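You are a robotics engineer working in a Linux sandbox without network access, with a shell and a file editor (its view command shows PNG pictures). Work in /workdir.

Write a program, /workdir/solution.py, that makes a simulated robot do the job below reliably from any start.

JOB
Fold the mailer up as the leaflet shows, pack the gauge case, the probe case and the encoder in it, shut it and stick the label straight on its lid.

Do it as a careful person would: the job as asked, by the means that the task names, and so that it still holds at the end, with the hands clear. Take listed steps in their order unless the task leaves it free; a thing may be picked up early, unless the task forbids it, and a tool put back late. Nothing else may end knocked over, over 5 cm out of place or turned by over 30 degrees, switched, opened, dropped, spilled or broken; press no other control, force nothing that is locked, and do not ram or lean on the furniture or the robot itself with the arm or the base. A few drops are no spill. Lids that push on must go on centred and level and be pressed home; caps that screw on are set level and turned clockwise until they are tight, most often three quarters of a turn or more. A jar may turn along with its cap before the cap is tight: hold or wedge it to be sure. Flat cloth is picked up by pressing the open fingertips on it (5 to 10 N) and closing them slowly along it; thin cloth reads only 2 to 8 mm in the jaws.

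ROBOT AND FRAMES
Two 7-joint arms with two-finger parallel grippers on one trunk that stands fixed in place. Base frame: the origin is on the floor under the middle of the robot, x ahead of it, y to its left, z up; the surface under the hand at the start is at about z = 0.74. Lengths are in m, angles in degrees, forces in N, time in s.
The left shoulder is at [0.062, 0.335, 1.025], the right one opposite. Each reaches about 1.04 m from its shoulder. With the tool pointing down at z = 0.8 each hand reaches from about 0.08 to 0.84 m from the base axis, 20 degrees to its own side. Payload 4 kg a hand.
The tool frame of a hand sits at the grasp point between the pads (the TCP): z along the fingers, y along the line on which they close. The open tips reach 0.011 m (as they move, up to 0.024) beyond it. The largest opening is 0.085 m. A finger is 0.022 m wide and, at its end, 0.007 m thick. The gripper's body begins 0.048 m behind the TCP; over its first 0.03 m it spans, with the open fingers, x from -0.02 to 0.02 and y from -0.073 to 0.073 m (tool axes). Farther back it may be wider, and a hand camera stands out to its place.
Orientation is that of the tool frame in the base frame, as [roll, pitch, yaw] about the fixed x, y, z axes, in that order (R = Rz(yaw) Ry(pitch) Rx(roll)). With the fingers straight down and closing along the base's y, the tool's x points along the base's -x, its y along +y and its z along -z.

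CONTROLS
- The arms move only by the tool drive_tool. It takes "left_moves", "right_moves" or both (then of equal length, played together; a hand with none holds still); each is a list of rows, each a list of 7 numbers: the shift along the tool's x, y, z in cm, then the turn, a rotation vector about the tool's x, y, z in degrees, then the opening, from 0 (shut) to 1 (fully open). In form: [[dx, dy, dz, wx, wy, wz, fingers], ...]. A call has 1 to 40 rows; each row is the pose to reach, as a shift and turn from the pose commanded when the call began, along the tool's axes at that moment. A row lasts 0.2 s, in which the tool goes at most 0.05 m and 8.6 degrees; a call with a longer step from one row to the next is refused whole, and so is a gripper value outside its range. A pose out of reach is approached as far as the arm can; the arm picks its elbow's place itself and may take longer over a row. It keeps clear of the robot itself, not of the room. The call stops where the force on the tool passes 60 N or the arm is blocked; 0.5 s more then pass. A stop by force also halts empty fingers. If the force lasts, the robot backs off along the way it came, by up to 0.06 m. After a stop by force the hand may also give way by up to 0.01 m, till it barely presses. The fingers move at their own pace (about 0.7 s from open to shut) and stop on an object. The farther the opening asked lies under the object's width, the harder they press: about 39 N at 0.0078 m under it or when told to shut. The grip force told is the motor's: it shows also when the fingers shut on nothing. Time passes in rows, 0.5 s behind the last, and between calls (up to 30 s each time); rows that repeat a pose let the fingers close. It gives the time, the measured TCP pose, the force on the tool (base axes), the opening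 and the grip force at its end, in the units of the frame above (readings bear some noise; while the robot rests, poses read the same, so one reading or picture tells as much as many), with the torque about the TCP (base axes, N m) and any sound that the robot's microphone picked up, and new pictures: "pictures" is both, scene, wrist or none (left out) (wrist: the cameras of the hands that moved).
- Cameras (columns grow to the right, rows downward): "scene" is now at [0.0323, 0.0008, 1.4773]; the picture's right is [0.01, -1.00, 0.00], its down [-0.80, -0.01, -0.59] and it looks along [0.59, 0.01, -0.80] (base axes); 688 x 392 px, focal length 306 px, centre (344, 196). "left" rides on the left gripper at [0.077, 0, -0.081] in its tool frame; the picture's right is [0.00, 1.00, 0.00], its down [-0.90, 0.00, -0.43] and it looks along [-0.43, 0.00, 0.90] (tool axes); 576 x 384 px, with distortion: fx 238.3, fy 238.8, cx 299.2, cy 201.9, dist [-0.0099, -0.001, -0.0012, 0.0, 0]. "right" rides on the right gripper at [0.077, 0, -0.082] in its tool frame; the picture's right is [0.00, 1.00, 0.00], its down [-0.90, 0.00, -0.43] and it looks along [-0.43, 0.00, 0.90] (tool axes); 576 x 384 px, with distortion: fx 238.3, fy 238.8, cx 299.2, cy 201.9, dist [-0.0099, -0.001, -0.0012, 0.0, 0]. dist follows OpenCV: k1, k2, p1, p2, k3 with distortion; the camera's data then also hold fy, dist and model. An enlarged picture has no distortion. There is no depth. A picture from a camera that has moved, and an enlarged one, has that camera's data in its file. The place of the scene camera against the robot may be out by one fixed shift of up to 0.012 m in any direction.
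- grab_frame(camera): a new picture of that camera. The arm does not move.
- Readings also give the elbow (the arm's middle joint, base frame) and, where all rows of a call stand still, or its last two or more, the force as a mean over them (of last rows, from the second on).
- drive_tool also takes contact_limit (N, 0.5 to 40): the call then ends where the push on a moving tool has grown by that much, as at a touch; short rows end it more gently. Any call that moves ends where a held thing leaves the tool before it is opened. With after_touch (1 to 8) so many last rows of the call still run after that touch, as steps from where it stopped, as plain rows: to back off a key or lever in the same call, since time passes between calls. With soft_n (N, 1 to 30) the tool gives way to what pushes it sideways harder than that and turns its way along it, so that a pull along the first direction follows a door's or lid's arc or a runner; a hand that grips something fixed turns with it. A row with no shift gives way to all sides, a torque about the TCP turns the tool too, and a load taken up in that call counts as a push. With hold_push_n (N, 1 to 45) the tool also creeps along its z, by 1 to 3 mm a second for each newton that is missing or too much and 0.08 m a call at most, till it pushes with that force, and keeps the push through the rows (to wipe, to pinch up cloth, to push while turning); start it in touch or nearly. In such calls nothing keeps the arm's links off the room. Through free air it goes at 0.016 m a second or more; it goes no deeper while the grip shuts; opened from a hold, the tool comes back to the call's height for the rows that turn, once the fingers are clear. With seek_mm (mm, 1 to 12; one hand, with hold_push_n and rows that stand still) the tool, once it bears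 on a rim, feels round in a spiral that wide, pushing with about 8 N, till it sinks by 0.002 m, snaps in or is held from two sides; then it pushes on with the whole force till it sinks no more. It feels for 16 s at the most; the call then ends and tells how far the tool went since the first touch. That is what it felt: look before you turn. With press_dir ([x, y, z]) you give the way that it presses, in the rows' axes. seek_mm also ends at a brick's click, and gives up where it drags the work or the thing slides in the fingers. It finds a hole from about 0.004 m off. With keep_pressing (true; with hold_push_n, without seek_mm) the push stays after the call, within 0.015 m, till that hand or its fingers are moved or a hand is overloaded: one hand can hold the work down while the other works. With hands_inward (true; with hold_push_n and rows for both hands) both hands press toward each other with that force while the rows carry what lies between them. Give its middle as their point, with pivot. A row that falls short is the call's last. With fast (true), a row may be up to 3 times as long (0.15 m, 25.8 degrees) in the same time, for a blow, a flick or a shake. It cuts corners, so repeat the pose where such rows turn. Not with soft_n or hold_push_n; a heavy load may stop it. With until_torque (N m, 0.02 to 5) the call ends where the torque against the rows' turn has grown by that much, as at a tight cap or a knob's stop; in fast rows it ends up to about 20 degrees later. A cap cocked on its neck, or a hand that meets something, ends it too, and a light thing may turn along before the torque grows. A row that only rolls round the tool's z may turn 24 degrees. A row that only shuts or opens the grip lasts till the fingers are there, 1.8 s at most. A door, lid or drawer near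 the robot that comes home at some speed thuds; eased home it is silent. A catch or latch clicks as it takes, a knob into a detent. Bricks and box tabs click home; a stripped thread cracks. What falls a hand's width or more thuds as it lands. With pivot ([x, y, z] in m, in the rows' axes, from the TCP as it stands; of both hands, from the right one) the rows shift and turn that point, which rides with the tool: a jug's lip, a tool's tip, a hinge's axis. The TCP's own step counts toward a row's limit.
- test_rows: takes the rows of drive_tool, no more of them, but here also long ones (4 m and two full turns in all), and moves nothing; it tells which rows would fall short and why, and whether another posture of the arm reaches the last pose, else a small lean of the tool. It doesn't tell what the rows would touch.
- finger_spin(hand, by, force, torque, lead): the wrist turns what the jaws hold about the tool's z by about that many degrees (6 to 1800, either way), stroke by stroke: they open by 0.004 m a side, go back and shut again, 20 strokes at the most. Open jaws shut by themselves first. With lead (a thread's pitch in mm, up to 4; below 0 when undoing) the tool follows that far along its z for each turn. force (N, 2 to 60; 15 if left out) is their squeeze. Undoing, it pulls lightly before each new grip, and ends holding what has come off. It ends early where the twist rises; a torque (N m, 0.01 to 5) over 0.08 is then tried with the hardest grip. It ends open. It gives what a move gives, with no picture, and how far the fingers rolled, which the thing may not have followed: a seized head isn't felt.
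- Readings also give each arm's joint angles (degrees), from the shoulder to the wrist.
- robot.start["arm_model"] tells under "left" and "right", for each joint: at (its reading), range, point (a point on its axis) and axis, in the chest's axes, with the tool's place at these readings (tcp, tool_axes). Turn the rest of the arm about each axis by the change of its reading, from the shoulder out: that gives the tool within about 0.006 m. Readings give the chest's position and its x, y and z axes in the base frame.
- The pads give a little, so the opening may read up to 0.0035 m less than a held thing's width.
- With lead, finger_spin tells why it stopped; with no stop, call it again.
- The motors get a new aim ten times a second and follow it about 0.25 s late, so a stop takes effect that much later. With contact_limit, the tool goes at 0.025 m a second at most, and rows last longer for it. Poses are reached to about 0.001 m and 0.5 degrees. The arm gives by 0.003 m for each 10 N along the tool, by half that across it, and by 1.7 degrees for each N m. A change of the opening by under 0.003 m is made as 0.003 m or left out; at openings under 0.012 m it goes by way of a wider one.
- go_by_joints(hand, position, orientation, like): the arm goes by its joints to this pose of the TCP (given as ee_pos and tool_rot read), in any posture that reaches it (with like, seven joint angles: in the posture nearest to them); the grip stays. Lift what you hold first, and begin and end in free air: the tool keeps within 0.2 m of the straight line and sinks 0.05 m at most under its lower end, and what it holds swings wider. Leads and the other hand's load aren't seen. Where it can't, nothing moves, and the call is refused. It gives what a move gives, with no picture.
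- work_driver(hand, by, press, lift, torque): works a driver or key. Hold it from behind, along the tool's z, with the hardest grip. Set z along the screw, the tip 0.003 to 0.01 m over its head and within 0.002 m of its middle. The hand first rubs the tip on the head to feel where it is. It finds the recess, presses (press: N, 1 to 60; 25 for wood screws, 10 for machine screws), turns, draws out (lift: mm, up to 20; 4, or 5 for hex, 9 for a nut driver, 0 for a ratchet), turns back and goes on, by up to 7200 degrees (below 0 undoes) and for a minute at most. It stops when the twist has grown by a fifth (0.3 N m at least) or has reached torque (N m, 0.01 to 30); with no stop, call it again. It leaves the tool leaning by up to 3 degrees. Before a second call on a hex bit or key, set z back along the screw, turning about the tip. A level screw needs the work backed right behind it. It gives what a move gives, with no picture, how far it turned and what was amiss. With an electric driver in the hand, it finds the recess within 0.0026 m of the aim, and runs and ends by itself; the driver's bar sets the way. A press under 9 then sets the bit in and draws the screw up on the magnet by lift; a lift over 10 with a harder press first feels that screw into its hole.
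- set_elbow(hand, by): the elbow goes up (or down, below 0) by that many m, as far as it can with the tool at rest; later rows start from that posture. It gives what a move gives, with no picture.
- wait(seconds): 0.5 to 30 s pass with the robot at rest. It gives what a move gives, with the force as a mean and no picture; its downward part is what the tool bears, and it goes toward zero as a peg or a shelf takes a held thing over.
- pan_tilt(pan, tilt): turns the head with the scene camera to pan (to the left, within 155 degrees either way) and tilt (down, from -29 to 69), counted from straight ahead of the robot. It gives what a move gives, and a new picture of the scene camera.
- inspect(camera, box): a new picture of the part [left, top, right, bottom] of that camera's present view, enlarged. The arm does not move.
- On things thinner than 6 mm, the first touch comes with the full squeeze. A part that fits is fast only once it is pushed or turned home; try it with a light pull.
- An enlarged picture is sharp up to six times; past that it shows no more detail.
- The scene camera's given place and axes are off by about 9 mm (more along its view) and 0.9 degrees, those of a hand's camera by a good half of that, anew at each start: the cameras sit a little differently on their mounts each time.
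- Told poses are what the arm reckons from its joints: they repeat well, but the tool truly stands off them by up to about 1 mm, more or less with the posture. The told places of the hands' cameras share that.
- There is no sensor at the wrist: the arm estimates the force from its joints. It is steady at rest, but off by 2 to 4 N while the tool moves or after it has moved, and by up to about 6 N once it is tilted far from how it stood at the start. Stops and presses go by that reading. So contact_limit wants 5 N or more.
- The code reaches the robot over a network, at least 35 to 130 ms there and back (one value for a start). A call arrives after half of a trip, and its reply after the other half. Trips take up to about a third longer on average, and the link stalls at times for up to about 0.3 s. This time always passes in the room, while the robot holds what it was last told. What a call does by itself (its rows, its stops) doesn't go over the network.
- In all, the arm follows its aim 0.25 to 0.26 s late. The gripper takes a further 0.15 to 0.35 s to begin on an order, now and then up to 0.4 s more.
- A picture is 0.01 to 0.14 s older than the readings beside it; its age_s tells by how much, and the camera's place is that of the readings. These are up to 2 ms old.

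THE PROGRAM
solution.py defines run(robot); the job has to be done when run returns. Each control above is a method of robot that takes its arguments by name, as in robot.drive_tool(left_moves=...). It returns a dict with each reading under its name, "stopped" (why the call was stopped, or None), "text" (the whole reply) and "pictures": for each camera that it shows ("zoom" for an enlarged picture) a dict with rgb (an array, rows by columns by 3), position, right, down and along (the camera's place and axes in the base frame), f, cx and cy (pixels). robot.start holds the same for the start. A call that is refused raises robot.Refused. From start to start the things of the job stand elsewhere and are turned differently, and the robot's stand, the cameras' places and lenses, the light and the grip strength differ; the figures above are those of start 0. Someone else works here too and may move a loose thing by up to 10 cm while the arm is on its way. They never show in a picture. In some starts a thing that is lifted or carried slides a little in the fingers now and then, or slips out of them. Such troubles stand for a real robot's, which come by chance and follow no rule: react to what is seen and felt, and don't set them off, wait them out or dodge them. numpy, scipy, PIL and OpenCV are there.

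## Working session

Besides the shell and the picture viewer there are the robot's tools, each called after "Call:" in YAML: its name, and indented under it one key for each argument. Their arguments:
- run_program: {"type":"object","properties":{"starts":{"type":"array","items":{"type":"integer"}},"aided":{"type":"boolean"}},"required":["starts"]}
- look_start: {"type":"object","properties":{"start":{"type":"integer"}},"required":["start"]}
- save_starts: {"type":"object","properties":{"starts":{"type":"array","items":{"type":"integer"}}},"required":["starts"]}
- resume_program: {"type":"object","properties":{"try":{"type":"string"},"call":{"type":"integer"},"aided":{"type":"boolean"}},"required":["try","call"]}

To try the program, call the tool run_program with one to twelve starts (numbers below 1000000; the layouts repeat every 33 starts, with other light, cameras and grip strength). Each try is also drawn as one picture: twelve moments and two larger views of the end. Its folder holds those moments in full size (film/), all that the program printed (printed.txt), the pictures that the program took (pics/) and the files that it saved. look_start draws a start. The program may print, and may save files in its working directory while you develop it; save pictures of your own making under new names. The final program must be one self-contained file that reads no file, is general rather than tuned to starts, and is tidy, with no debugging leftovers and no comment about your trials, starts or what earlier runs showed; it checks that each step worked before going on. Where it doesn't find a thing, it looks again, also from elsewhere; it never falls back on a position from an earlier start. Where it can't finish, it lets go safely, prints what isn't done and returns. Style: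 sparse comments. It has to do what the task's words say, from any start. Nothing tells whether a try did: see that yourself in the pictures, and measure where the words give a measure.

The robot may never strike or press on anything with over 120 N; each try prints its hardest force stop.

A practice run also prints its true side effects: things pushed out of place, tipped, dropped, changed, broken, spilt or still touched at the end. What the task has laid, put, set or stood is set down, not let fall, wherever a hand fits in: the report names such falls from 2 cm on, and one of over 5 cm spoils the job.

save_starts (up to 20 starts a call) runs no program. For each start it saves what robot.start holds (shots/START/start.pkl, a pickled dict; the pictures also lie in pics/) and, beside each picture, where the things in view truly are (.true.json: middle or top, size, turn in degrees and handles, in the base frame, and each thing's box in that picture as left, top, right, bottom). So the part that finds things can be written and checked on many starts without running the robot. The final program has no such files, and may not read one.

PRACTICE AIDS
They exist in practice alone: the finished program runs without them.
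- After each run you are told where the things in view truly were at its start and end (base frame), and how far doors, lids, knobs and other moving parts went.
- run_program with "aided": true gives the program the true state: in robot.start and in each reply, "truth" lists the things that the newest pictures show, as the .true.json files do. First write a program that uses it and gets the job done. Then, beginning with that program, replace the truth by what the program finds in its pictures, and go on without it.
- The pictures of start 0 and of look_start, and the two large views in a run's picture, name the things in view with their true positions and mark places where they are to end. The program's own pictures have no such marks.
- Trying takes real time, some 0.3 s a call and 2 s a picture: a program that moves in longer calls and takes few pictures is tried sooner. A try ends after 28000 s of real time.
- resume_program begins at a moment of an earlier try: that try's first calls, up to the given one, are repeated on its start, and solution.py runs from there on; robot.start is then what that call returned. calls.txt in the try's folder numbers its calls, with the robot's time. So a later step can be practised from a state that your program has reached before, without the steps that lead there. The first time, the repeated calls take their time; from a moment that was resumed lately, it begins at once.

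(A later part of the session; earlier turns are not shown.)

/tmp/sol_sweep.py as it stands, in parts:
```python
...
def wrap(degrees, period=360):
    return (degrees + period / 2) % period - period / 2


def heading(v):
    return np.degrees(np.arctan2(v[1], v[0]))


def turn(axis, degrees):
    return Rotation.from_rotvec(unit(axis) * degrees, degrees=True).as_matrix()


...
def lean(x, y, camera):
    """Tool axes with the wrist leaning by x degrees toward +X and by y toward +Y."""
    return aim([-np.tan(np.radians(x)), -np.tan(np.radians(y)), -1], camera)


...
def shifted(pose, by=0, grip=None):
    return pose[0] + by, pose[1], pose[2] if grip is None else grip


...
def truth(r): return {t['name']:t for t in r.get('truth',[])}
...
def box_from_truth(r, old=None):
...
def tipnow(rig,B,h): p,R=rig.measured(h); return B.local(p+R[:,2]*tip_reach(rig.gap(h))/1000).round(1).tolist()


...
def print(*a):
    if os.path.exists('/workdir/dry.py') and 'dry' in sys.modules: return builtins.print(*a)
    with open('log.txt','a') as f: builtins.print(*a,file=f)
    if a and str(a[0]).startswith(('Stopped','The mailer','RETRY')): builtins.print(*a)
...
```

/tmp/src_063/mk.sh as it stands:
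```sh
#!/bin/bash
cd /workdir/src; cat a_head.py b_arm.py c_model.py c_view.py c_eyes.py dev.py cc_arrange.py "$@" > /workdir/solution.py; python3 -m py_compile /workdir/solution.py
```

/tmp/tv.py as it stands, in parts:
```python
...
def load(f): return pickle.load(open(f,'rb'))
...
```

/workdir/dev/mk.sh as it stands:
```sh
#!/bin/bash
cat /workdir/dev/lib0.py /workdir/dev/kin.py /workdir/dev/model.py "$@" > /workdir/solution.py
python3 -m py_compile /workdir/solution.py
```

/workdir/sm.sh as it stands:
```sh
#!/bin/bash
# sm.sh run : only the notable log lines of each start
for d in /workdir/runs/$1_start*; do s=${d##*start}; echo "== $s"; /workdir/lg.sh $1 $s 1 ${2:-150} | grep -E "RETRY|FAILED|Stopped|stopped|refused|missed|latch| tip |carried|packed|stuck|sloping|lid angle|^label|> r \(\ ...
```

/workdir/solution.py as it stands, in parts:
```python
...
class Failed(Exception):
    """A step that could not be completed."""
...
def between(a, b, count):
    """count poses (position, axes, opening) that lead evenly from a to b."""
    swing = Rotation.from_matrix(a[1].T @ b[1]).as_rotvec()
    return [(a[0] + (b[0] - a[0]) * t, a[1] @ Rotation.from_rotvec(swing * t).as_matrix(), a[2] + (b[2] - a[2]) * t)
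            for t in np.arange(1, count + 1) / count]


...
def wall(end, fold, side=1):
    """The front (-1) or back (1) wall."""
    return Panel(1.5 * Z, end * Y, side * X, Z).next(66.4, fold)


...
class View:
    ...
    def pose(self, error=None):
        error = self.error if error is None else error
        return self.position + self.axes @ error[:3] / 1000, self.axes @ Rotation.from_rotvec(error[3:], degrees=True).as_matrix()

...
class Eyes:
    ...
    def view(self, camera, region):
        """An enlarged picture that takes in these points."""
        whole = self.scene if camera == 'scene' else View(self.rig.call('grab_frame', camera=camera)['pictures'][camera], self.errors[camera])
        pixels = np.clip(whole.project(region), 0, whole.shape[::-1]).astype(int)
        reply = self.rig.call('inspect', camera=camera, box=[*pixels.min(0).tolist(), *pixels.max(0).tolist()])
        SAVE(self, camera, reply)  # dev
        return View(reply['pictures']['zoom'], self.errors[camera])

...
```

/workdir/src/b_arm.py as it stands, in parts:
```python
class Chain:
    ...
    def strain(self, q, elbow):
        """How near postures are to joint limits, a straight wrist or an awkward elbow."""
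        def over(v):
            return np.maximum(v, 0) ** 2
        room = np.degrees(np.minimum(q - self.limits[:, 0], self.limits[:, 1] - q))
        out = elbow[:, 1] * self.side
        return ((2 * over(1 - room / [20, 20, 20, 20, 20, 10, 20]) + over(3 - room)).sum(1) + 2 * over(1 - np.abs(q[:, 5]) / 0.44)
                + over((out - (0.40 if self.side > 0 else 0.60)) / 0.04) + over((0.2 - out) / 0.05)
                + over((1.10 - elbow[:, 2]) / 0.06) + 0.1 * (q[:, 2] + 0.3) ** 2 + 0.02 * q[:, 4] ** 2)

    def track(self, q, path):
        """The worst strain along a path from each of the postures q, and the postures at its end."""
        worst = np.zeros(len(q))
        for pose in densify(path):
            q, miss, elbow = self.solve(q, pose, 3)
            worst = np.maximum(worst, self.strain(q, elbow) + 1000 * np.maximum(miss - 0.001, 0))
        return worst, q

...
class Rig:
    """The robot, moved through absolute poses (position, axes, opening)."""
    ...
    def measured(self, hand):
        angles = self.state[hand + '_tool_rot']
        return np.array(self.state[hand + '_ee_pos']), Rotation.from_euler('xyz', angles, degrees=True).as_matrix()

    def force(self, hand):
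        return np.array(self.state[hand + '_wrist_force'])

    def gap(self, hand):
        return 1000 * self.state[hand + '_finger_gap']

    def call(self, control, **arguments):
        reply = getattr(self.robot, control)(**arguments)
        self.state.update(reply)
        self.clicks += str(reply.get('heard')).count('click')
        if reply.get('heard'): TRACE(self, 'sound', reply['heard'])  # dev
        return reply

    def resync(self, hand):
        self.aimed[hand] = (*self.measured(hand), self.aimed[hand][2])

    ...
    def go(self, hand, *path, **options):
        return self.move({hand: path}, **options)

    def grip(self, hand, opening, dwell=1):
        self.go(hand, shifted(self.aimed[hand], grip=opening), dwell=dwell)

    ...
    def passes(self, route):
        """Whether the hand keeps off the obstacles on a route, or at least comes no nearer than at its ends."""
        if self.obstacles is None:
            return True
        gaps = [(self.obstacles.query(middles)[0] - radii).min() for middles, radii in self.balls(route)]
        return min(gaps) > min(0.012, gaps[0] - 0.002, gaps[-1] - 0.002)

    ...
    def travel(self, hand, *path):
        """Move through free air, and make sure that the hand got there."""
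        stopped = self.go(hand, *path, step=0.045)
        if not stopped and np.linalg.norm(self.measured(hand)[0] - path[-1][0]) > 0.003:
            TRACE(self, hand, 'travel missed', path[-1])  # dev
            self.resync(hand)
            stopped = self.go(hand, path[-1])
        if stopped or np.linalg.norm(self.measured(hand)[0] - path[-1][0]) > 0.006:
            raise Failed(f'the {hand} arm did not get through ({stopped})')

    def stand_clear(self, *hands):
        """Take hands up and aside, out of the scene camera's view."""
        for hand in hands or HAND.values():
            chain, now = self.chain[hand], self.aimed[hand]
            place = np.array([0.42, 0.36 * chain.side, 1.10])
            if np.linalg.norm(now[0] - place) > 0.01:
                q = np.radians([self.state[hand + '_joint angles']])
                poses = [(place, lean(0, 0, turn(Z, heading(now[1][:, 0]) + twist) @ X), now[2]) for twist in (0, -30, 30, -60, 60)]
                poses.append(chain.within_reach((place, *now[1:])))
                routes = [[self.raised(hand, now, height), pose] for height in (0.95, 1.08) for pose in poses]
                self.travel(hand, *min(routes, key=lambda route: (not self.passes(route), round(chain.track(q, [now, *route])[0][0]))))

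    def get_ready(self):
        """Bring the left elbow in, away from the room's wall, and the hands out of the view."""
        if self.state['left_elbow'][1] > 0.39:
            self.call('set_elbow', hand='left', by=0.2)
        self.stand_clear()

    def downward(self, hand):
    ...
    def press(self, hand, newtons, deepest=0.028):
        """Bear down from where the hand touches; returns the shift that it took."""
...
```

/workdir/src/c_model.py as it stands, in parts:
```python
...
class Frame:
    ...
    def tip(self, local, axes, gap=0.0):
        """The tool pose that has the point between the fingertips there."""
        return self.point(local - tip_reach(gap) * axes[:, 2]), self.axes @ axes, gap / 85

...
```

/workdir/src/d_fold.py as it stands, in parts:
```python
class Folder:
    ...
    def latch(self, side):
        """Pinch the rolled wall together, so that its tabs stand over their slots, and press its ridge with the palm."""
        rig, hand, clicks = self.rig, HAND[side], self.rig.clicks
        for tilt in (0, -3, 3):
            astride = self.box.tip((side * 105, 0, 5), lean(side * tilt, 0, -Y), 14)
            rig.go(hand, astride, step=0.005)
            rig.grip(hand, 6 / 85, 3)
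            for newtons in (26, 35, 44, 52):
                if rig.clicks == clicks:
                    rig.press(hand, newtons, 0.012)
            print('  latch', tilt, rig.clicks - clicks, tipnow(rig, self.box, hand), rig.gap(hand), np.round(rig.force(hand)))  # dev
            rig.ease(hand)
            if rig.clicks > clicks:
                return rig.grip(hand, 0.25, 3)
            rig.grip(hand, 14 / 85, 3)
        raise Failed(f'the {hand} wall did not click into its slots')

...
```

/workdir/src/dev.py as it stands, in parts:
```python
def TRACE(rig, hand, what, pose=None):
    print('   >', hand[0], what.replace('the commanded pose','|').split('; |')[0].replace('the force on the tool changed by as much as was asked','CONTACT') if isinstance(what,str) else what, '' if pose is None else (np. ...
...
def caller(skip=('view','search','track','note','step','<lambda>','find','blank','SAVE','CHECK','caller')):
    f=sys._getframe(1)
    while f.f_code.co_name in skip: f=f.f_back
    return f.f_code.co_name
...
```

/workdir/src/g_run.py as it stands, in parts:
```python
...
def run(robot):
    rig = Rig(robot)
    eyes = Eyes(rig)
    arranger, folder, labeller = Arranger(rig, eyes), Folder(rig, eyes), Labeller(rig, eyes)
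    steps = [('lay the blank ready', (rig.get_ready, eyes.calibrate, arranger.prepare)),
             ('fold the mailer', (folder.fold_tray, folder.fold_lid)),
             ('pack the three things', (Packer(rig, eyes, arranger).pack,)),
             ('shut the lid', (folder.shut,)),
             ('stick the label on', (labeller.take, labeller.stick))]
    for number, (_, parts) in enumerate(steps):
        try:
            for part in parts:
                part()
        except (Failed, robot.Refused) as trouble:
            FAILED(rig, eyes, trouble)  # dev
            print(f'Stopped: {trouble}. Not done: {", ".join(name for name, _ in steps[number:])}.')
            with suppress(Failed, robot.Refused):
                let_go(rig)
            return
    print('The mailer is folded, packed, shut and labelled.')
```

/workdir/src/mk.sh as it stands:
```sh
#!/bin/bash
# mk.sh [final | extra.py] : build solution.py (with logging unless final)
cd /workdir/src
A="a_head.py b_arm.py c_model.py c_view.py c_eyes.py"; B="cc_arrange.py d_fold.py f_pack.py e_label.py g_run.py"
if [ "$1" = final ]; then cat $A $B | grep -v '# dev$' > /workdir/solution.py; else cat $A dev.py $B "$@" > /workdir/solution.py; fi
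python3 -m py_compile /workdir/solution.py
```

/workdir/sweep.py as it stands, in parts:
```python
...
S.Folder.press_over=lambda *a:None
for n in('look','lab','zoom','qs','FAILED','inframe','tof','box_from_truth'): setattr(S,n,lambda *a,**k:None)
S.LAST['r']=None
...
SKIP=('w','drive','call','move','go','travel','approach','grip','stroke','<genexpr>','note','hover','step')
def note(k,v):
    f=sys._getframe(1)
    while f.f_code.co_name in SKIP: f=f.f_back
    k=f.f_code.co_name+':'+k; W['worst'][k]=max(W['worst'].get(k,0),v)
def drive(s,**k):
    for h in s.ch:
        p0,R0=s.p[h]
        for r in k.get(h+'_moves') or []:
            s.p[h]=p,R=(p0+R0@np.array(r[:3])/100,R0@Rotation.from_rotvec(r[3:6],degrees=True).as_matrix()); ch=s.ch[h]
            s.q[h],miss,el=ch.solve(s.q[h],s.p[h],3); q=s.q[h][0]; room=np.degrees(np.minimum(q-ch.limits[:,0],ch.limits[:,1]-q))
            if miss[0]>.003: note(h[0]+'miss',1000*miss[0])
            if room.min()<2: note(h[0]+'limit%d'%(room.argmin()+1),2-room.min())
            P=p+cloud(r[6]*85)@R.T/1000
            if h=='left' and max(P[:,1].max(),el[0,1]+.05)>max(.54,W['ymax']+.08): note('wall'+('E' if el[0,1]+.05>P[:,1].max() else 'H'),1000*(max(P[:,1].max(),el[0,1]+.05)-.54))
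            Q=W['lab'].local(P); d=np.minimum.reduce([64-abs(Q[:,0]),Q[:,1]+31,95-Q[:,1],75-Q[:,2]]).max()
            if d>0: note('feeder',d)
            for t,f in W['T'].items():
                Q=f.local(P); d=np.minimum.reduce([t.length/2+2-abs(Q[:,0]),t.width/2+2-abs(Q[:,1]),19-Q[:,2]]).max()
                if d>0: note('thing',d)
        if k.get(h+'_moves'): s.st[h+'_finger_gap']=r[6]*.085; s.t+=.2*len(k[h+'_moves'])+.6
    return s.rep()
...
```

Call:
resume_program:
  try: "067_start11"
  call: 189
  aided: true

```text
start 11: the program ran to its end; ended at 442 s after 27 calls; force stops 0; side effects: pk mailer is still touched; pk mailer right side is still touched; pk mailer right roll is still touched; pk mailer right inner is still touched; picture: runs/068_start11/film.png
truly, at the start (base frame, m): mailer middle [0.473, 0.073, 0.741], turned -100.0 degrees; gauge case middle [0.439, 0.378, 0.748], turned 25.0 degrees; mailer inside top [0.477, 0.072, 0.743], turned -100.0 degrees; probe case middle [0.659, 0.323, 0.748], turned -100.0 degrees; encoder middle [0.839, 0.211, 0.748], turned -99.0 degrees; label middle [0.662, -0.393, 0.815], turned -108.0 degrees; mailer right back ear middle [0.552, -0.078, 0.741], turned to 0.0 degrees (shut 90.0, open 0.0); mailer left inner wall middle [0.512, 0.297, 0.741], turned to 0.0 degrees (shut 90.0, open 0.0); mailer left wall top middle [0.505, 0.257, 0.741], turned to 0.0 degrees (shut 90.0, open 0.0); mailer right outer wall middle [0.449, -0.071, 0.741], turned to -0.0 degrees (shut 90.0, open 0.0); mailer right wall top middle [0.442, -0.111, 0.741], turned to 0.0 degrees (shut 90.0, open 0.0); mailer left outer wall middle [0.498, 0.217, 0.741], turned to -0.0 degrees (shut 90.0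, open 0.0); mailer right inner wall middle [0.435, -0.151, 0.741], turned to 0.0 degrees (shut 90.0, open 0.0); mailer right lid wing middle [0.656, -0.086, 0.741], turned to 0.0 degrees (shut 90.0, open 0.0); mailer left back ear middle [0.597, 0.188, 0.741], turned to 0.0 degrees (shut 90.0, open 0.0); mailer back wall middle [0.576, 0.055, 0.741], turned to -0.0 degrees (shut 90.0, open 0.0)
truly, at the end (base frame, m): mailer middle [0.443, 0.039, 0.741], turned -92.0 degrees; gauge case middle [0.439, 0.412, 0.748], turned 25.0 degrees; mailer inside top [0.447, 0.039, 0.743], turned -92.0 degrees; probe case middle [0.659, 0.376, 0.748], turned -99.0 degrees; encoder middle [0.745, 0.349, 0.748], turned -86.0 degrees; label middle [0.662, -0.393, 0.815], turned -108.0 degrees; mailer right outer wall middle [0.439, -0.069, 0.779], turned to 90.0 degrees (shut 90.0, open 0.0); mailer right inner wall middle [0.439, -0.061, 0.782], turned to 107.5 degrees (shut 90.0, open 0.0); mailer right back ear middle [0.48, -0.067, 0.781], turned to 89.6 degrees (shut 90.0, open 0.0); mailer right front ear middle [0.401, -0.065, 0.779], turned to 89.6 degrees (shut 90.0, open 0.0); mailer right wall top middle [0.439, -0.066, 0.818], turned to 69.5 degrees (shut 90.0, open 0.0); mailer left front ear middle [0.408, 0.147, 0.779], turned to 87.1 degrees (shut 90.0, open 0.0); mailer front wall middle [0.374, 0.041, 0.779], turned to 87.1 degrees (shut 90.0, open 0.0); mailer left back ear middle [0.487, 0.144, 0.781], turned to 86.6 degrees (shut 90.0, open 0.0); mailer back wall middle [0.513, 0.037, 0.779], turned to 83.4 degrees (shut 90.0, open 0.0); mailer left outer wall middle [0.447, 0.185, 0.742], turned to 0.0 degrees (shut 90.0, open 0.0)
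truly, parts that move: mailer right back ear turns from 90 (shut) to 0 (open) degrees: 0 at the start, -78.8 to 165.8 on the way, 89.6 at the end; mailer left inner wall turns from 90 (shut) to 0 (open) degrees: 0 at the start, -0.1 to 0 on the way, -0.1 at the end; mailer left wall top turns from 90 (shut) to 0 (open) degrees: 0 at the start, 0 to 0.3 on the way, 0.2 at the end; mailer right outer wall turns from 90 (shut) to 0 (open) degrees: -0 at the start, -0 to 90.4 on the way, 90 at the end; mailer right wall top turns from 90 (shut) to 0 (open) degrees: 0 at the start, 0 to 69.5 on the way, 69.5 at the end; mailer left outer wall turns from 90 (shut) to 0 (open) degrees: -0 at the start, -0 to 1.3 on the way, 0 at the end; mailer right inner wall turns from 90 (shut) to 0 (open) degrees: 0 at the start, 0 to 121.7 on the way, 107.5 at the end; mailer right lid wing turns from 90 (shut) to 0 (open) degrees: 0 at the start, 0 to 0.1 on the way, 0.1 at the end
start 0 [102.4, 1.4, 15.0] 13.7 3 [4.0, 1.0, 1.0] [90.3, 53.8, 121.6]
astride 0 [102.7, 1.1, 8.6] 13.2 2 [4.0, 3.0, 6.0] [90.3, 54.6, 121.4]
pinch 0 [104.8, 1.2, 8.7] 9.2 23 [5.0, 3.0, 5.0] [90.4, 58.4, 121.1]
p26 0 [104.7, 1.3, 8.5] 9.2 23 [3.0, 1.0, 27.0] [90.3, 59.9, 119.7]
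p35 0 [104.7, 1.3, 8.4] 9.2 23 [2.0, 0.0, 36.0] [90.3, 61.2, 118.5]
relax 0 [104.3, 2.2, 8.7] 12.4 1 [5.0, 4.0, 1.0] [90.3, 59.3, 118.6]
p35 0 [102.6, 2.3, 6.4] 12.8 4 [6.0, -0.0, 53.0] [90.0, 69.5, 107.5]
p44 0 [102.6, 2.3, 6.4] 12.8 4 [6.0, -0.0, 53.0] [90.0, 69.5, 107.5]
p52 0 [102.6, 2.3, 6.4] 12.8 4 [6.0, -0.0, 53.0] [90.0, 69.5, 107.5]
```

```bash
cd /workdir; cat runs/068_start11/log.txt; cat > /tmp/x1.py <<'EOF'

def run(robot):
    rig=Rig(robot); B=box_from_truth(robot.grab_frame(camera='scene')); hand='right'; side=1
    def a(t): 
        T={}
        for c in ('scene',): T.update(truth(rig.robot.grab_frame(camera=c)))
        builtins.print(t,rig.clicks,tipnow(rig,B,hand),round(rig.gap(hand),1),round(rig.state['right_grip_force']),np.round(rig.force(hand)).tolist(),[T.get(f'mailer {hand} {k}',{}).get('now') for k in('outer wall','wall top','inner wall')])
    rig.aimed[hand]=shifted(rig.aimed[hand],grip=14/85)
    rig.go(hand,B.tip((105,0,5),lean(0,0,-Y),14),step=.005); a('astride')
    rig.grip(hand,6/85,3); a('pinch')
    for n in (30,40):
        rig.press(hand,n,.012); a(f'p{n}')
        p,R,g=rig.aimed[hand]
        for k in range(2):
            rig.go(hand,*((p,R@turn(Y,t),g) for t in (4,-4,0)),swing=3); a('rock')
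            if rig.clicks: return
EOF
src/mk.sh /tmp/x1.py
```

```text
cat: runs/068_start11/log.txt: No such file or directory
```

Call:
resume_program:
  try: "067_start11"
  call: 189
  aided: true

```text
start 11: the program ran to its end; ended at 447 s after 19 calls; force stops 0; side effects: pk mailer is still touched; pk mailer right side is still touched; pk mailer right roll is still touched; pk mailer right inner is still touched; pk mailer front is still touched; picture: runs/069_start11/film.png
truly, at the start (base frame, m): mailer middle [0.473, 0.073, 0.741], turned -100.0 degrees; gauge case middle [0.439, 0.378, 0.748], turned 25.0 degrees; mailer inside top [0.477, 0.072, 0.743], turned -100.0 degrees; probe case middle [0.659, 0.323, 0.748], turned -100.0 degrees; encoder middle [0.839, 0.211, 0.748], turned -99.0 degrees; label middle [0.662, -0.393, 0.815], turned -108.0 degrees; mailer right back ear middle [0.552, -0.078, 0.741], turned to 0.0 degrees (shut 90.0, open 0.0); mailer left inner wall middle [0.512, 0.297, 0.741], turned to 0.0 degrees (shut 90.0, open 0.0); mailer left wall top middle [0.505, 0.257, 0.741], turned to 0.0 degrees (shut 90.0, open 0.0); mailer right outer wall middle [0.449, -0.071, 0.741], turned to -0.0 degrees (shut 90.0, open 0.0); mailer right wall top middle [0.442, -0.111, 0.741], turned to 0.0 degrees (shut 90.0, open 0.0); mailer left outer wall middle [0.498, 0.217, 0.741], turned to -0.0 degrees (shut 90.0, open 0.0); mailer right inner wall middle [0.435, -0.151, 0.741], turned to 0.0 degrees (shut 90.0, open 0.0); mailer right lid wing middle [0.656, -0.086, 0.741], turned to 0.0 degrees (shut 90.0, open 0.0); mailer left back ear middle [0.597, 0.188, 0.741], turned to 0.0 degrees (shut 90.0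, open 0.0); mailer back wall middle [0.576, 0.055, 0.741], turned to -0.0 degrees (shut 90.0, open 0.0)
truly, at the end (base frame, m): mailer middle [0.443, 0.039, 0.741], turned -92.0 degrees; gauge case middle [0.439, 0.412, 0.748], turned 25.0 degrees; mailer inside top [0.447, 0.039, 0.743], turned -92.0 degrees; probe case middle [0.659, 0.376, 0.748], turned -99.0 degrees; label middle [0.662, -0.393, 0.815], turned -108.0 degrees; mailer right outer wall middle [0.439, -0.069, 0.779], turned to 89.9 degrees (shut 90.0, open 0.0); mailer right inner wall middle [0.439, -0.063, 0.781], turned to 107.3 degrees (shut 90.0, open 0.0); mailer right front ear middle [0.401, -0.065, 0.779], turned to 89.6 degrees (shut 90.0, open 0.0); mailer right back ear middle [0.48, -0.067, 0.781], turned to 89.6 degrees (shut 90.0, open 0.0); mailer right wall top middle [0.439, -0.066, 0.818], turned to 72.8 degrees (shut 90.0, open 0.0); mailer left front ear middle [0.408, 0.147, 0.779], turned to 87.1 degrees (shut 90.0, open 0.0); mailer front wall middle [0.375, 0.041, 0.779], turned to 87.5 degrees (shut 90.0, open 0.0); mailer left back ear middle [0.487, 0.145, 0.781], turned to 86.6 degrees (shut 90.0, open 0.0); mailer back wall middle [0.513, 0.037, 0.779], turned to 83.6 degrees (shut 90.0, open 0.0); mailer left outer wall middle [0.447, 0.185, 0.742], turned to 0.0 degrees (shut 90.0, open 0.0); mailer right lid wing middle [0.523, -0.089, 0.881], turned to 0.1 degrees (shut 90.0, open 0.0)
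truly, parts that move: mailer right back ear turns from 90 (shut) to 0 (open) degrees: 0 at the start, 0 to 90 on the way, 89.6 at the end; mailer left inner wall turns from 90 (shut) to 0 (open) degrees: 0 at the start, 0 to 0 on the way, 0 at the end; mailer left wall top turns from 90 (shut) to 0 (open) degrees: 0 at the start, 0 to 0.2 on the way, 0.2 at the end; mailer right outer wall turns from 90 (shut) to 0 (open) degrees: -0 at the start, -0 to 90.4 on the way, 89.9 at the end; mailer right wall top turns from 90 (shut) to 0 (open) degrees: 0 at the start, 0 to 72.8 on the way, 72.8 at the end; mailer left outer wall turns from 90 (shut) to 0 (open) degrees: -0 at the start, -0 to -0 on the way, 0 at the end; mailer right inner wall turns from 90 (shut) to 0 (open) degrees: 0 at the start, 0 to 121.6 on the way, 107.3 at the end; mailer right lid wing turns from 90 (shut) to 0 (open) degrees: 0 at the start, 0 to 0.1 on the way, 0.1 at the end
astride 0 [102.8, 1.6, 8.8] 13.2 2 [4.0, 2.0, 6.0] [90.3, 54.7, 121.5]
pinch 0 [104.7, 1.4, 8.5] 9.2 27 [6.0, 1.0, 6.0] [90.4, 58.5, 121.1]
p30 0 [104.6, 1.5, 8.3] 9.2 26 [4.0, -2.0, 30.0] [90.3, 59.9, 119.8]
rock 0 [104.5, 1.8, 7.7] 9.2 26 [4.0, -2.0, 25.0] [90.3, 61.6, 118.2]
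rock 0 [104.5, 1.6, 7.5] 9.2 26 [5.0, -2.0, 27.0] [90.2, 63.4, 116.4]
p40 0 [104.5, 1.7, 7.3] 9.2 26 [3.0, -4.0, 42.0] [90.2, 64.9, 114.9]
rock 0 [104.5, 1.7, 6.8] 9.2 27 [3.0, -3.0, 41.0] [90.0, 68.9, 111.1]
rock 0 [104.5, 1.7, 6.3] 9.2 27 [5.0, -3.0, 41.0] [89.9, 72.8, 107.4]
```

```bash
cd /workdir; cat > /tmp/x1.py <<'EOF'

def run(robot):
    rig=Rig(robot); B=box_from_truth(robot.grab_frame(camera='scene')); hand='right'; side=1
    def a(t): 
        T={}
        for c in ('scene',): T.update(truth(rig.robot.grab_frame(camera=c)))
        builtins.print(t,rig.clicks,tipnow(rig,B,hand),round(rig.gap(hand),1),round(rig.state['right_grip_force']),np.round(rig.force(hand)).tolist(),[T.get(f'mailer {hand} {k}',{}).get('now') for k in('outer wall','wall top','inner wall')])
    rig.aimed[hand]=shifted(rig.aimed[hand],grip=14/85)
    astride=B.tip((105,0,5),lean(0,0,-Y),14)
    rig.go(hand,astride,step=.005); a('astride')
    rig.press(hand,25,.012); a('free25')
    rig.go(hand,astride,step=.005); a('astride')
    rig.grip(hand,6/85,3); a('pinch')
    for n in (30,40,44,44,44):
        rig.press(hand,n,.012); a(f'p{n}')
        p,R,g=rig.aimed[hand]
        if rig.clicks: return
        rig.go(hand,*((p,R@turn(Y,t),g) for t in (5,-5,5,-5,0)),swing=4); a('rock')
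        if rig.clicks: return
EOF
src/mk.sh /tmp/x1.py
```

```text
(no output)
```

Call:
resume_program:
  try: "067_start11"
  call: 189
  aided: true

```text
start 11: the program ran to its end; ended at 447 s after 19 calls; force stops 0; side effects: pk mailer is still touched; pk mailer right side is still touched; pk mailer right roll is still touched; pk mailer right inner is still touched; pk mailer front is still touched; picture: runs/070_start11/film.png
truly, at the start (base frame, m): mailer middle [0.473, 0.073, 0.741], turned -100.0 degrees; gauge case middle [0.439, 0.378, 0.748], turned 25.0 degrees; mailer inside top [0.477, 0.072, 0.743], turned -100.0 degrees; probe case middle [0.659, 0.323, 0.748], turned -100.0 degrees; encoder middle [0.839, 0.211, 0.748], turned -99.0 degrees; label middle [0.662, -0.393, 0.815], turned -108.0 degrees; mailer right back ear middle [0.552, -0.078, 0.741], turned to 0.0 degrees (shut 90.0, open 0.0); mailer left inner wall middle [0.512, 0.297, 0.741], turned to 0.0 degrees (shut 90.0, open 0.0); mailer left wall top middle [0.505, 0.257, 0.741], turned to 0.0 degrees (shut 90.0, open 0.0); mailer right outer wall middle [0.449, -0.071, 0.741], turned to -0.0 degrees (shut 90.0, open 0.0); mailer right wall top middle [0.442, -0.111, 0.741], turned to 0.0 degrees (shut 90.0, open 0.0); mailer left outer wall middle [0.498, 0.217, 0.741], turned to -0.0 degrees (shut 90.0, open 0.0); mailer right inner wall middle [0.435, -0.151, 0.741], turned to 0.0 degrees (shut 90.0, open 0.0); mailer right lid wing middle [0.656, -0.086, 0.741], turned to 0.0 degrees (shut 90.0, open 0.0); mailer left back ear middle [0.597, 0.188, 0.741], turned to 0.0 degrees (shut 90.0, open 0.0); mailer back wall middle [0.576, 0.055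, 0.741], turned to -0.0 degrees (shut 90.0, open 0.0)
truly, at the end (base frame, m): mailer middle [0.443, 0.039, 0.741], turned -92.0 degrees; gauge case middle [0.439, 0.412, 0.748], turned 25.0 degrees; mailer inside top [0.447, 0.039, 0.743], turned -92.0 degrees; probe case middle [0.659, 0.376, 0.748], turned -99.0 degrees; label middle [0.662, -0.393, 0.815], turned -108.0 degrees; mailer right outer wall middle [0.439, -0.069, 0.779], turned to 89.7 degrees (shut 90.0, open 0.0); mailer right inner wall middle [0.439, -0.063, 0.78], turned to 90.6 degrees (shut 90.0, open 0.0); mailer right back ear middle [0.477, -0.067, 0.779], turned to 89.6 degrees (shut 90.0, open 0.0); mailer right front ear middle [0.401, -0.065, 0.779], turned to 89.6 degrees (shut 90.0, open 0.0); mailer right wall top middle [0.439, -0.066, 0.817], turned to 89.8 degrees (shut 90.0, open 0.0); mailer left front ear middle [0.408, 0.147, 0.779], turned to 87.1 degrees (shut 90.0, open 0.0); mailer front wall middle [0.375, 0.041, 0.779], turned to 87.4 degrees (shut 90.0, open 0.0); mailer left back ear middle [0.484, 0.145, 0.779], turned to 86.6 degrees (shut 90.0, open 0.0); mailer back wall middle [0.511, 0.037, 0.779], turned to 87.7 degrees (shut 90.0, open 0.0); mailer left outer wall middle [0.448, 0.185, 0.742], turned to 0.0 degrees (shut 90.0, open 0.0); mailer right lid wing middle [0.514, -0.089, 0.882], turned to 0.1 degrees (shut 90.0, open 0.0)
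truly, parts that move: mailer right back ear turns from 90 (shut) to 0 (open) degrees: 0 at the start, 0 to 90 on the way, 89.6 at the end; mailer left inner wall turns from 90 (shut) to 0 (open) degrees: 0 at the start, 0 to 0 on the way, 0 at the end; mailer left wall top turns from 90 (shut) to 0 (open) degrees: 0 at the start, 0 to 0.2 on the way, 0.2 at the end; mailer right outer wall turns from 90 (shut) to 0 (open) degrees: -0 at the start, -0 to 90.3 on the way, 89.7 at the end; mailer right wall top turns from 90 (shut) to 0 (open) degrees: 0 at the start, 0 to 89.8 on the way, 89.8 at the end; mailer left outer wall turns from 90 (shut) to 0 (open) degrees: -0 at the start, -0 to -0 on the way, 0 at the end; mailer right inner wall turns from 90 (shut) to 0 (open) degrees: 0 at the start, 0 to 121.6 on the way, 90.6 at the end; mailer right lid wing turns from 90 (shut) to 0 (open) degrees: 0 at the start, 0 to 0.1 on the way, 0.1 at the end
astride 0 [102.8, 1.6, 8.8] 13.2 2 [3.0, 2.0, 6.0] [90.3, 54.7, 121.5]
free25 0 [102.6, 1.3, 7.5] 13.2 2 [3.0, 2.0, 24.0] [90.0, 63.5, 113.2]
astride 0 [102.8, 0.9, 8.0] 12.8 1 [4.0, 3.0, 5.0] [90.0, 63.9, 112.9]
pinch 0 [104.6, 1.1, 7.6] 9.2 19 [4.0, 2.0, 2.0] [90.2, 64.3, 115.5]
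p30 0 [104.6, 1.2, 7.6] 9.2 19 [3.0, 1.0, 26.0] [90.2, 64.4, 115.5]
rock 0 [104.8, 2.6, 6.7] 9.2 19 [4.0, -0.0, 22.0] [90.0, 72.4, 107.7]
p40 0 [104.8, 2.7, 6.0] 9.2 19 [3.0, -1.0, 40.0] [89.9, 79.0, 101.3]
rock 2 [104.5, 2.5, 5.0] 9.2 19 [2.0, -1.0, 38.0] [89.7, 89.8, 90.6]
```

```bash
cd /workdir; cat > /tmp/e2.py <<'EOF'
import sys; sys.path.insert(0,'/tmp'); from sub import sub
sub('d_fold.py','''        """Pinch the rolled wall together, so that its tabs stand over their slots, and press its ridge with the palm."""
''','''        """Pinch the rolled wall together, so that its tabs stand over their slots, and press its ridge with the palm.

        Rocking the hand under that load lets the card creep between the pads.
        """
''')
sub('d_fold.py','''            rig.go(hand, astride, step=0.005)
            rig.grip(hand, 6 / 85, 3)
            for newtons in (26, 35, 44, 52):
                if rig.clicks == clicks:
                    rig.press(hand, newtons, 0.012)
            print('  latch', tilt,''','''            rig.go(hand, astride, step=0.005)
            rig.press(hand, 25, 0.012)
            rig.go(hand, astride, step=0.005)
            rig.grip(hand, 6 / 85, 3)
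            for newtons in (28, 38, 44, 50):
                rig.press(hand, newtons, 0.012)
                position, axes, opening = rig.aimed[hand]
                rig.go(hand, *((position, axes @ turn(Y, rock), opening) for rock in (5, -5, 5, -5, 0)), swing=4)
                if rig.clicks >= clicks + 2:
                    break
            print('  latch', tilt,''')
sub('b_arm.py','''        stopped = self.go(hand, *path, step=0.045)
        if not stopped and np.linalg.norm(self.measured(hand)[0] - path[-1][0]) > 0.003:
            TRACE(self, hand, 'travel missed', path[-1])  # dev
            self.resync(hand)
            stopped = self.go(hand, path[-1])
        if stopped or np.linalg.norm(self.measured(hand)[0] - path[-1][0]) > 0.006:
            raise Failed(f'the {hand} arm did not get through ({stopped})')
''','''        for tolerance in (0.003, 0.006, 0.006):
            stopped = self.go(hand, *path, step=0.045)
            misses = [np.linalg.norm(self.measured(hand)[0] - pose[0]) for pose in path]
            if not stopped and misses[-1] < tolerance:
                return
            TRACE(self, hand, 'travel missed', path[-1])  # dev
            if stopped and 'blocked' not in stopped:
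                break
            self.resync(hand)
            self.draw_elbow_in()
            path = path[np.argmin(misses) if stopped else -1:]
        raise Failed(f'the {hand} arm did not get through ({stopped})')

    def draw_elbow_in(self):
        """Keep the left elbow away from the room's wall."""
        if self.state['left_elbow'][1] > 0.385 and 'left' not in self.bearing:
            self.call('set_elbow', hand='left', by=0.2)
''')
sub('b_arm.py','''                self.travel(hand, *min(routes, key=lambda route: (not self.passes(route), round(chain.track(q, [now, *route])[0][0]))))

    def get_ready(self):
        """Bring the left elbow in, away from the room's wall, and the hands out of the view."""
        if self.state['left_elbow'][1] > 0.39:
            self.call('set_elbow', hand='left', by=0.2)
        self.stand_clear()
''','''                up, aside = min(routes, key=lambda route: (not self.passes(route), round(chain.track(q, [now, *route])[0][0])))
                self.travel(hand, up, between(up, aside, 2)[0])
                if hand == 'left':
                    self.draw_elbow_in()
                self.travel(hand, aside)
''')
sub('g_run.py','(rig.get_ready, eyes.calibrate','(rig.draw_elbow_in, rig.stand_clear, eyes.calibrate')
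sub('b_arm.py','''        if reply.get('heard'): TRACE(self, 'sound', reply['heard'])  # dev
''','''        if reply.get('heard'): TRACE(self, 'sound', reply['heard'])  # dev
        ELBOW(self, control)  # dev
''')
open('/workdir/src/dev.py','a').write('''EL=[0]
def ELBOW(rig,control):
    y=rig.state['left_elbow'][1]
    if control=='set_elbow' or (y>.425 and abs(y-EL[0])>.008): print('  elbow',control[:3],caller(('call','move','go','travel','approach','grip','stroke','ELBOW','caller','draw_elbow_in')),round(EL[0],2),round(y,2),np.round(rig.state['left_joint angles']).astype(int).tolist())
    EL[0]=y
''')
EOF
python3 /tmp/e2.py; src/mk.sh; grep -n "def stand_clear" -A18 solution.py; sed -i 's/RETRY|FAILED/elbow|RETRY|FAILED/' sm.sh
```

```text
343:    def stand_clear(self, *hands):
344-        """Take hands up and aside, out of the scene camera's view."""
345-        for hand in hands or HAND.values():
346-            chain, now = self.chain[hand], self.aimed[hand]
347-            place = np.array([0.42, 0.36 * chain.side, 1.10])
348-            if np.linalg.norm(now[0] - place) > 0.01:
349-                q = np.radians([self.state[hand + '_joint angles']])
350-                poses = [(place, lean(0, 0, turn(Z, heading(now[1][:, 0]) + twist) @ X), now[2]) for twist in (0, -30, 30, -60, 60)]
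351-                poses.append(chain.within_reach((place, *now[1:])))
352-                routes = [[self.raised(hand, now, height), pose] for height in (0.95, 1.08) for pose in poses]
353-                up, aside = min(routes, key=lambda route: (not self.passes(route), round(chain.track(q, [now, *route])[0][0])))
354-                self.travel(hand, up, between(up, aside, 2)[0])
355-                if hand == 'left':
356-                    self.draw_elbow_in()
357-                self.travel(hand, aside)
358-
359-    def downward(self, hand):
360-        """The way to drive a hand for a plumb push. The slant makes up for the way the arm gives."""
361-        return 0.27 * unit((self.chain[hand].shoulder - self.aimed[hand][0]) * [1, 1, 0]) - Z
```

```bash
cd /workdir; cat > /tmp/e3.py <<'EOF'
import sys; sys.path.insert(0,'/tmp'); from sub import sub
sub('b_arm.py','''                poses = [(place, lean(0, 0, turn(Z, heading(now[1][:, 0]) + twist) @ X), now[2]) for twist in (0, -30, 30, -60, 60)]
''','''                yaws = wrap(heading(now[1][:, 0]) + np.array([0, -30, 30, -60, 60, -90, 90]))
                poses = [(place, lean(0, 0, turn(Z, yaw) @ X), now[2]) for yaw in yaws if abs(yaw) < 118]
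''')
sub('b_arm.py','''                up, aside = min(routes, key=lambda route: (not self.passes(route), round(chain.track(q, [now, *route])[0][0])))
                self.travel(hand, up, between(up, aside, 2)[0])
                if hand == 'left':
                    self.draw_elbow_in()
                self.travel(hand, aside)
''','''                self.travel(hand, *min(routes, key=lambda route: (not self.passes(route), round(chain.track(q, [now, *route])[0][0]))))
                self.draw_elbow_in(hand)
''')
sub('b_arm.py','''            self.draw_elbow_in()
            path =''','''            self.draw_elbow_in(hand)
            path =''')
sub('b_arm.py','''    def draw_elbow_in(self):
        """Keep the left elbow away from the room's wall."""
        if self.state['left_elbow'][1] > 0.385 and 'left' not in self.bearing:
            self.call('set_elbow', hand='left', by=0.2)
''','''    def draw_elbow_in(self, hand='left'):
        """Keep the left elbow away from the room's wall."""
        if self.state[hand + '_elbow'][1] > 0.39:
            self.call('set_elbow', hand=hand, by=0.2)
''')
EOF
python3 /tmp/e3.py; src/mk.sh; python3 - <<'EOF'
import pickle,numpy as np
s=pickle.load(open('/workdir/shots/3/start.pkl','rb')); print(s['arm_model']['left']['range'])
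for n in range(20):
    s=pickle.load(open(f'/workdir/shots/{n}/start.pkl','rb')); print(n,s['left_elbow'],s['left_ee_pos'],s['left_tool_rot'],end=' ; ' if n%2==0 else '\n')
EOF
sed -i "s/^for n in('look'/for n in('ELBOW','look'/" sweep.py; export OMP_NUM_THREADS=1; (python3 sweep.py "[15,57,5,6,7,8]" & python3 sweep.py "[9,10,1,3,11,12]"; wait)
```

```text
[[-175.0, 175.0], [-126.0, 126.0], [-175.0, 175.0], [2.0, 145.0], [-175.0, 175.0], [-117.0, 117.0], [-175.0, 175.0]]
0 [0.2939, 0.227, 1.3592] [0.5364, 0.4234, 1.0098] [-180.0, 0.0, 179.9] ; 1 [0.246, 0.435, 1.388] [0.4839, 0.2488, 0.9925] [179.9, 0.0, -179.9]
2 [0.275, 0.2359, 1.374] [0.5324, 0.4079, 1.0103] [-180.0, 0.0, 179.9] ; 3 [0.1579, 0.33, 1.4338] [0.4262, 0.1736, 1.0759] [-180.0, 0.1, 180.0]
4 [0.241, 0.3121, 1.4042] [0.4806, 0.4962, 1.0073] [180.0, 0.0, -180.0] ; 5 [0.228, 0.2682, 1.4061] [0.5107, 0.3637, 0.9981] [-180.0, 0.0, 179.9]
6 [0.232, 0.189, 1.3832] [0.4974, 0.3323, 0.9841] [180.0, 0.0, 179.9] ; 7 [0.246, 0.387, 1.3979] [0.5014, 0.2092, 1.047] [179.9, 0.0, 180.0]
8 [0.2511, 0.3231, 1.4001] [0.4934, 0.5144, 1.031] [180.0, 0.0, 179.9] ; 9 [0.1431, 0.341, 1.4369] [0.4162, 0.1951, 1.0719] [-180.0, 0.0, 180.0]
10 [0.279, 0.259, 1.3771] [0.5058, 0.4586, 0.9818] [180.0, 0.0, 180.0] ; 11 [0.2871, 0.4639, 1.353] [0.5498, 0.3011, 0.9836] [-180.0, 0.0, 179.9]
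12 [0.1911, 0.459, 1.4029] [0.4692, 0.3332, 1.0201] [179.8, 0.0, 179.9] ; 13 [0.1931, 0.49, 1.3911] [0.4477, 0.3092, 1.0444] [180.0, 0.1, -179.9]
14 [0.2111, 0.3779, 1.4149] [0.4877, 0.2385, 1.0517] [-180.0, 0.0, 179.9] ; 15 [0.2799, 0.3809, 1.3799] [0.5106, 0.1859, 0.9841] [-180.0, 0.0, 179.9]
16 [0.2411, 0.3948, 1.399] [0.4914, 0.2323, 0.9921] [-180.0, 0.0, 180.0] ; 17 [0.287, 0.4619, 1.354] [0.4932, 0.2285, 0.9992] [-180.0, 0.0, 180.0]
18 [0.2209, 0.3601, 1.4128] [0.4932, 0.228, 1.0174] [-179.9, 0.1, 179.9] ; 19 [0.273, 0.5131, 1.3392] [0.5406, 0.3534, 0.9863] [180.0, 0.1, 180.0]
15 e0.45 lab 0.67 -0.45 -87 yaw -135 box 0.51 0.04 s2 1.0 cpu22 {'stand_clear:llimit7': 24}
9 e0.40 lab 0.69 -0.43 -114 yaw -122 box 0.49 0.03 s1 0.1 cpu23 
57 e0.46 lab 0.72 -0.44 -76 yaw -38 box 0.51 0.03 s1 1.8 cpu22 
10 e0.37 lab 0.78 -0.27 -101 yaw -65 box 0.48 0.04 s1 0.2 cpu23 
5 e0.37 lab 0.73 -0.43 -103 yaw -121 box 0.49 0.03 s0 0.1 cpu22 {'stand_clear:llimit5': 8, 'take:llimit5': 9}
1 e0.32 lab 0.56 -0.44 -107 yaw -61 box 0.45 0.05 s2 1.8 cpu22 
3 e0.42 lab 0.57 -0.39 -87 yaw -63 box 0.49 0.04 s0 1.2 cpu19 
6 e0.42 lab 0.68 -0.50 -73 yaw -119 box 0.50 0.02 s1 2.2 cpu23 {'take:wallH': 102}
11 e0.45 lab 0.76 -0.40 -88 yaw -76 box 0.51 0.05 s1 0.2 cpu22 
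7 e0.40 lab 0.79 -0.28 -110 yaw -74 box 0.50 0.05 s0 0.1 cpu20 
12 e0.31 lab 0.71 -0.32 -60 yaw -87 box 0.44 0.04 s2 1.9 cpu22 {'fold_ear:wallE': 17}
8 e0.32 lab 0.58 -0.43 -107 yaw -106 box 0.43 0.03 s2 1.8 cpu22 {'calibrate:rlimit7': 5}
```

```bash
cd /workdir; python3 - <<'EOF'
import sys; sys.path.insert(0,'/tmp'); from sub import sub
sub('b_arm.py',"[20, 20, 20, 20, 20, 10, 20]","[20, 20, 20, 20, 30, 10, 35]")
s=open('/workdir/sweep.py').read()
s=s.replace("    k=f.f_code.co_name+':'+k;","    if 'V' in __import__('os').environ and 'thing' not in k: builtins.print(k,round(v),[x.name for x in traceback.extract_stack()[2:-3] if x.name not in SKIP],W.get('cur'))\n    k=f.f_code.co_name+':'+k;")
s=s.replace("            if miss[0]>.003: note","            W['cur']=(p.round(2).tolist(),round(S.heading(R[:,0])),np.degrees(q).round().astype(int).tolist(),el[0].round(2).tolist())\n            if miss[0]>.003: note")
open('/workdir/sweep.py','w').write(s)
EOF
src/mk.sh; export OMP_NUM_THREADS=1; (V=1 python3 sweep.py "[15,5]" > /tmp/o1 & V=1 python3 sweep.py "[6,12]" > /tmp/o2; wait); for f in /tmp/o1 /tmp/o2; do grep -v feeder $f | awk 'NR%3==1 || /^[0-9]/' | head -24; done
```

```text
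15 e0.45 lab 0.67 -0.45 -87 yaw -135 box 0.51 0.04 s2 1.0 cpu23 
llimit5 2 ['pack', 'stand_clear'] ([0.46, 0.23, 1.08], 177, [17, 0, -1, 103, -175, -58, -16], [0.06, 0.33, 1.45])
llimit5 1 ['pack', 'stand_clear'] ([0.45, 0.26, 1.09], -160, [15, 1, 1, 100, -174, -65, -35], [0.07, 0.33, 1.45])
llimit5 2 ['pack', 'stand_clear'] ([0.44, 0.29, 1.09], -138, [13, 3, 4, 97, -175, -72, -52], [0.08, 0.33, 1.45])
llimit5 5 ['pack', 'stand_clear'] ([0.43, 0.33, 1.1], -116, [10, 4, 8, 93, -178, -78, -67], [0.09, 0.33, 1.44])
llimit5 8 ['pack', 'stand_clear'] ([0.42, 0.36, 1.1], -93, [6, 6, 12, 90, -181, -84, -80], [0.11, 0.33, 1.44])
llimit5 9 ['pack', 'take'] ([0.46, 0.31, 1.07], -93, [11, 12, 10, 87, -182, -80, -88], [0.15, 0.32, 1.44])
5 e0.37 lab 0.73 -0.43 -103 yaw -121 box 0.49 0.03 s0 0.1 cpu20 {'stand_clear:llimit5': 8, 'take:llimit5': 9}
wallH 102 ['pack', 'take'] ([0.57, 0.56, 0.9], 15, [-13, 53, 26, 54, -17, 91, 19], [0.39, 0.42, 1.27])
wallH 102 ['pack', 'take'] ([0.57, 0.56, 0.81], 15, [-13, 59, 25, 60, -18, 80, 20], [0.41, 0.42, 1.24])
wallH 99 ['pack', 'take'] ([0.56, 0.56, 0.77], 15, [-13, 60, 25, 64, -19, 75, 21], [0.42, 0.42, 1.23])
wallH 99 ['pack', 'take'] ([0.56, 0.56, 0.77], 15, [-13, 61, 25, 64, -19, 74, 21], [0.42, 0.42, 1.23])
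wallH 99 ['pack', 'take'] ([0.56, 0.56, 0.77], 15, [-13, 61, 25, 64, -19, 74, 21], [0.42, 0.42, 1.23])
6 e0.42 lab 0.68 -0.50 -73 yaw -119 box 0.50 0.02 s1 2.2 cpu23 {'take:wallH': 102}
wallE 17 ['fold_tray', 'fold_ear'] ([0.45, 0.23, 0.99], -179, [-46, 35, -77, 101, 23, 64, 144], [0.22, 0.51, 1.37])
12 e0.31 lab 0.71 -0.32 -60 yaw -87 box 0.44 0.04 s2 1.9 cpu21 {'fold_ear:wallE': 17}
```

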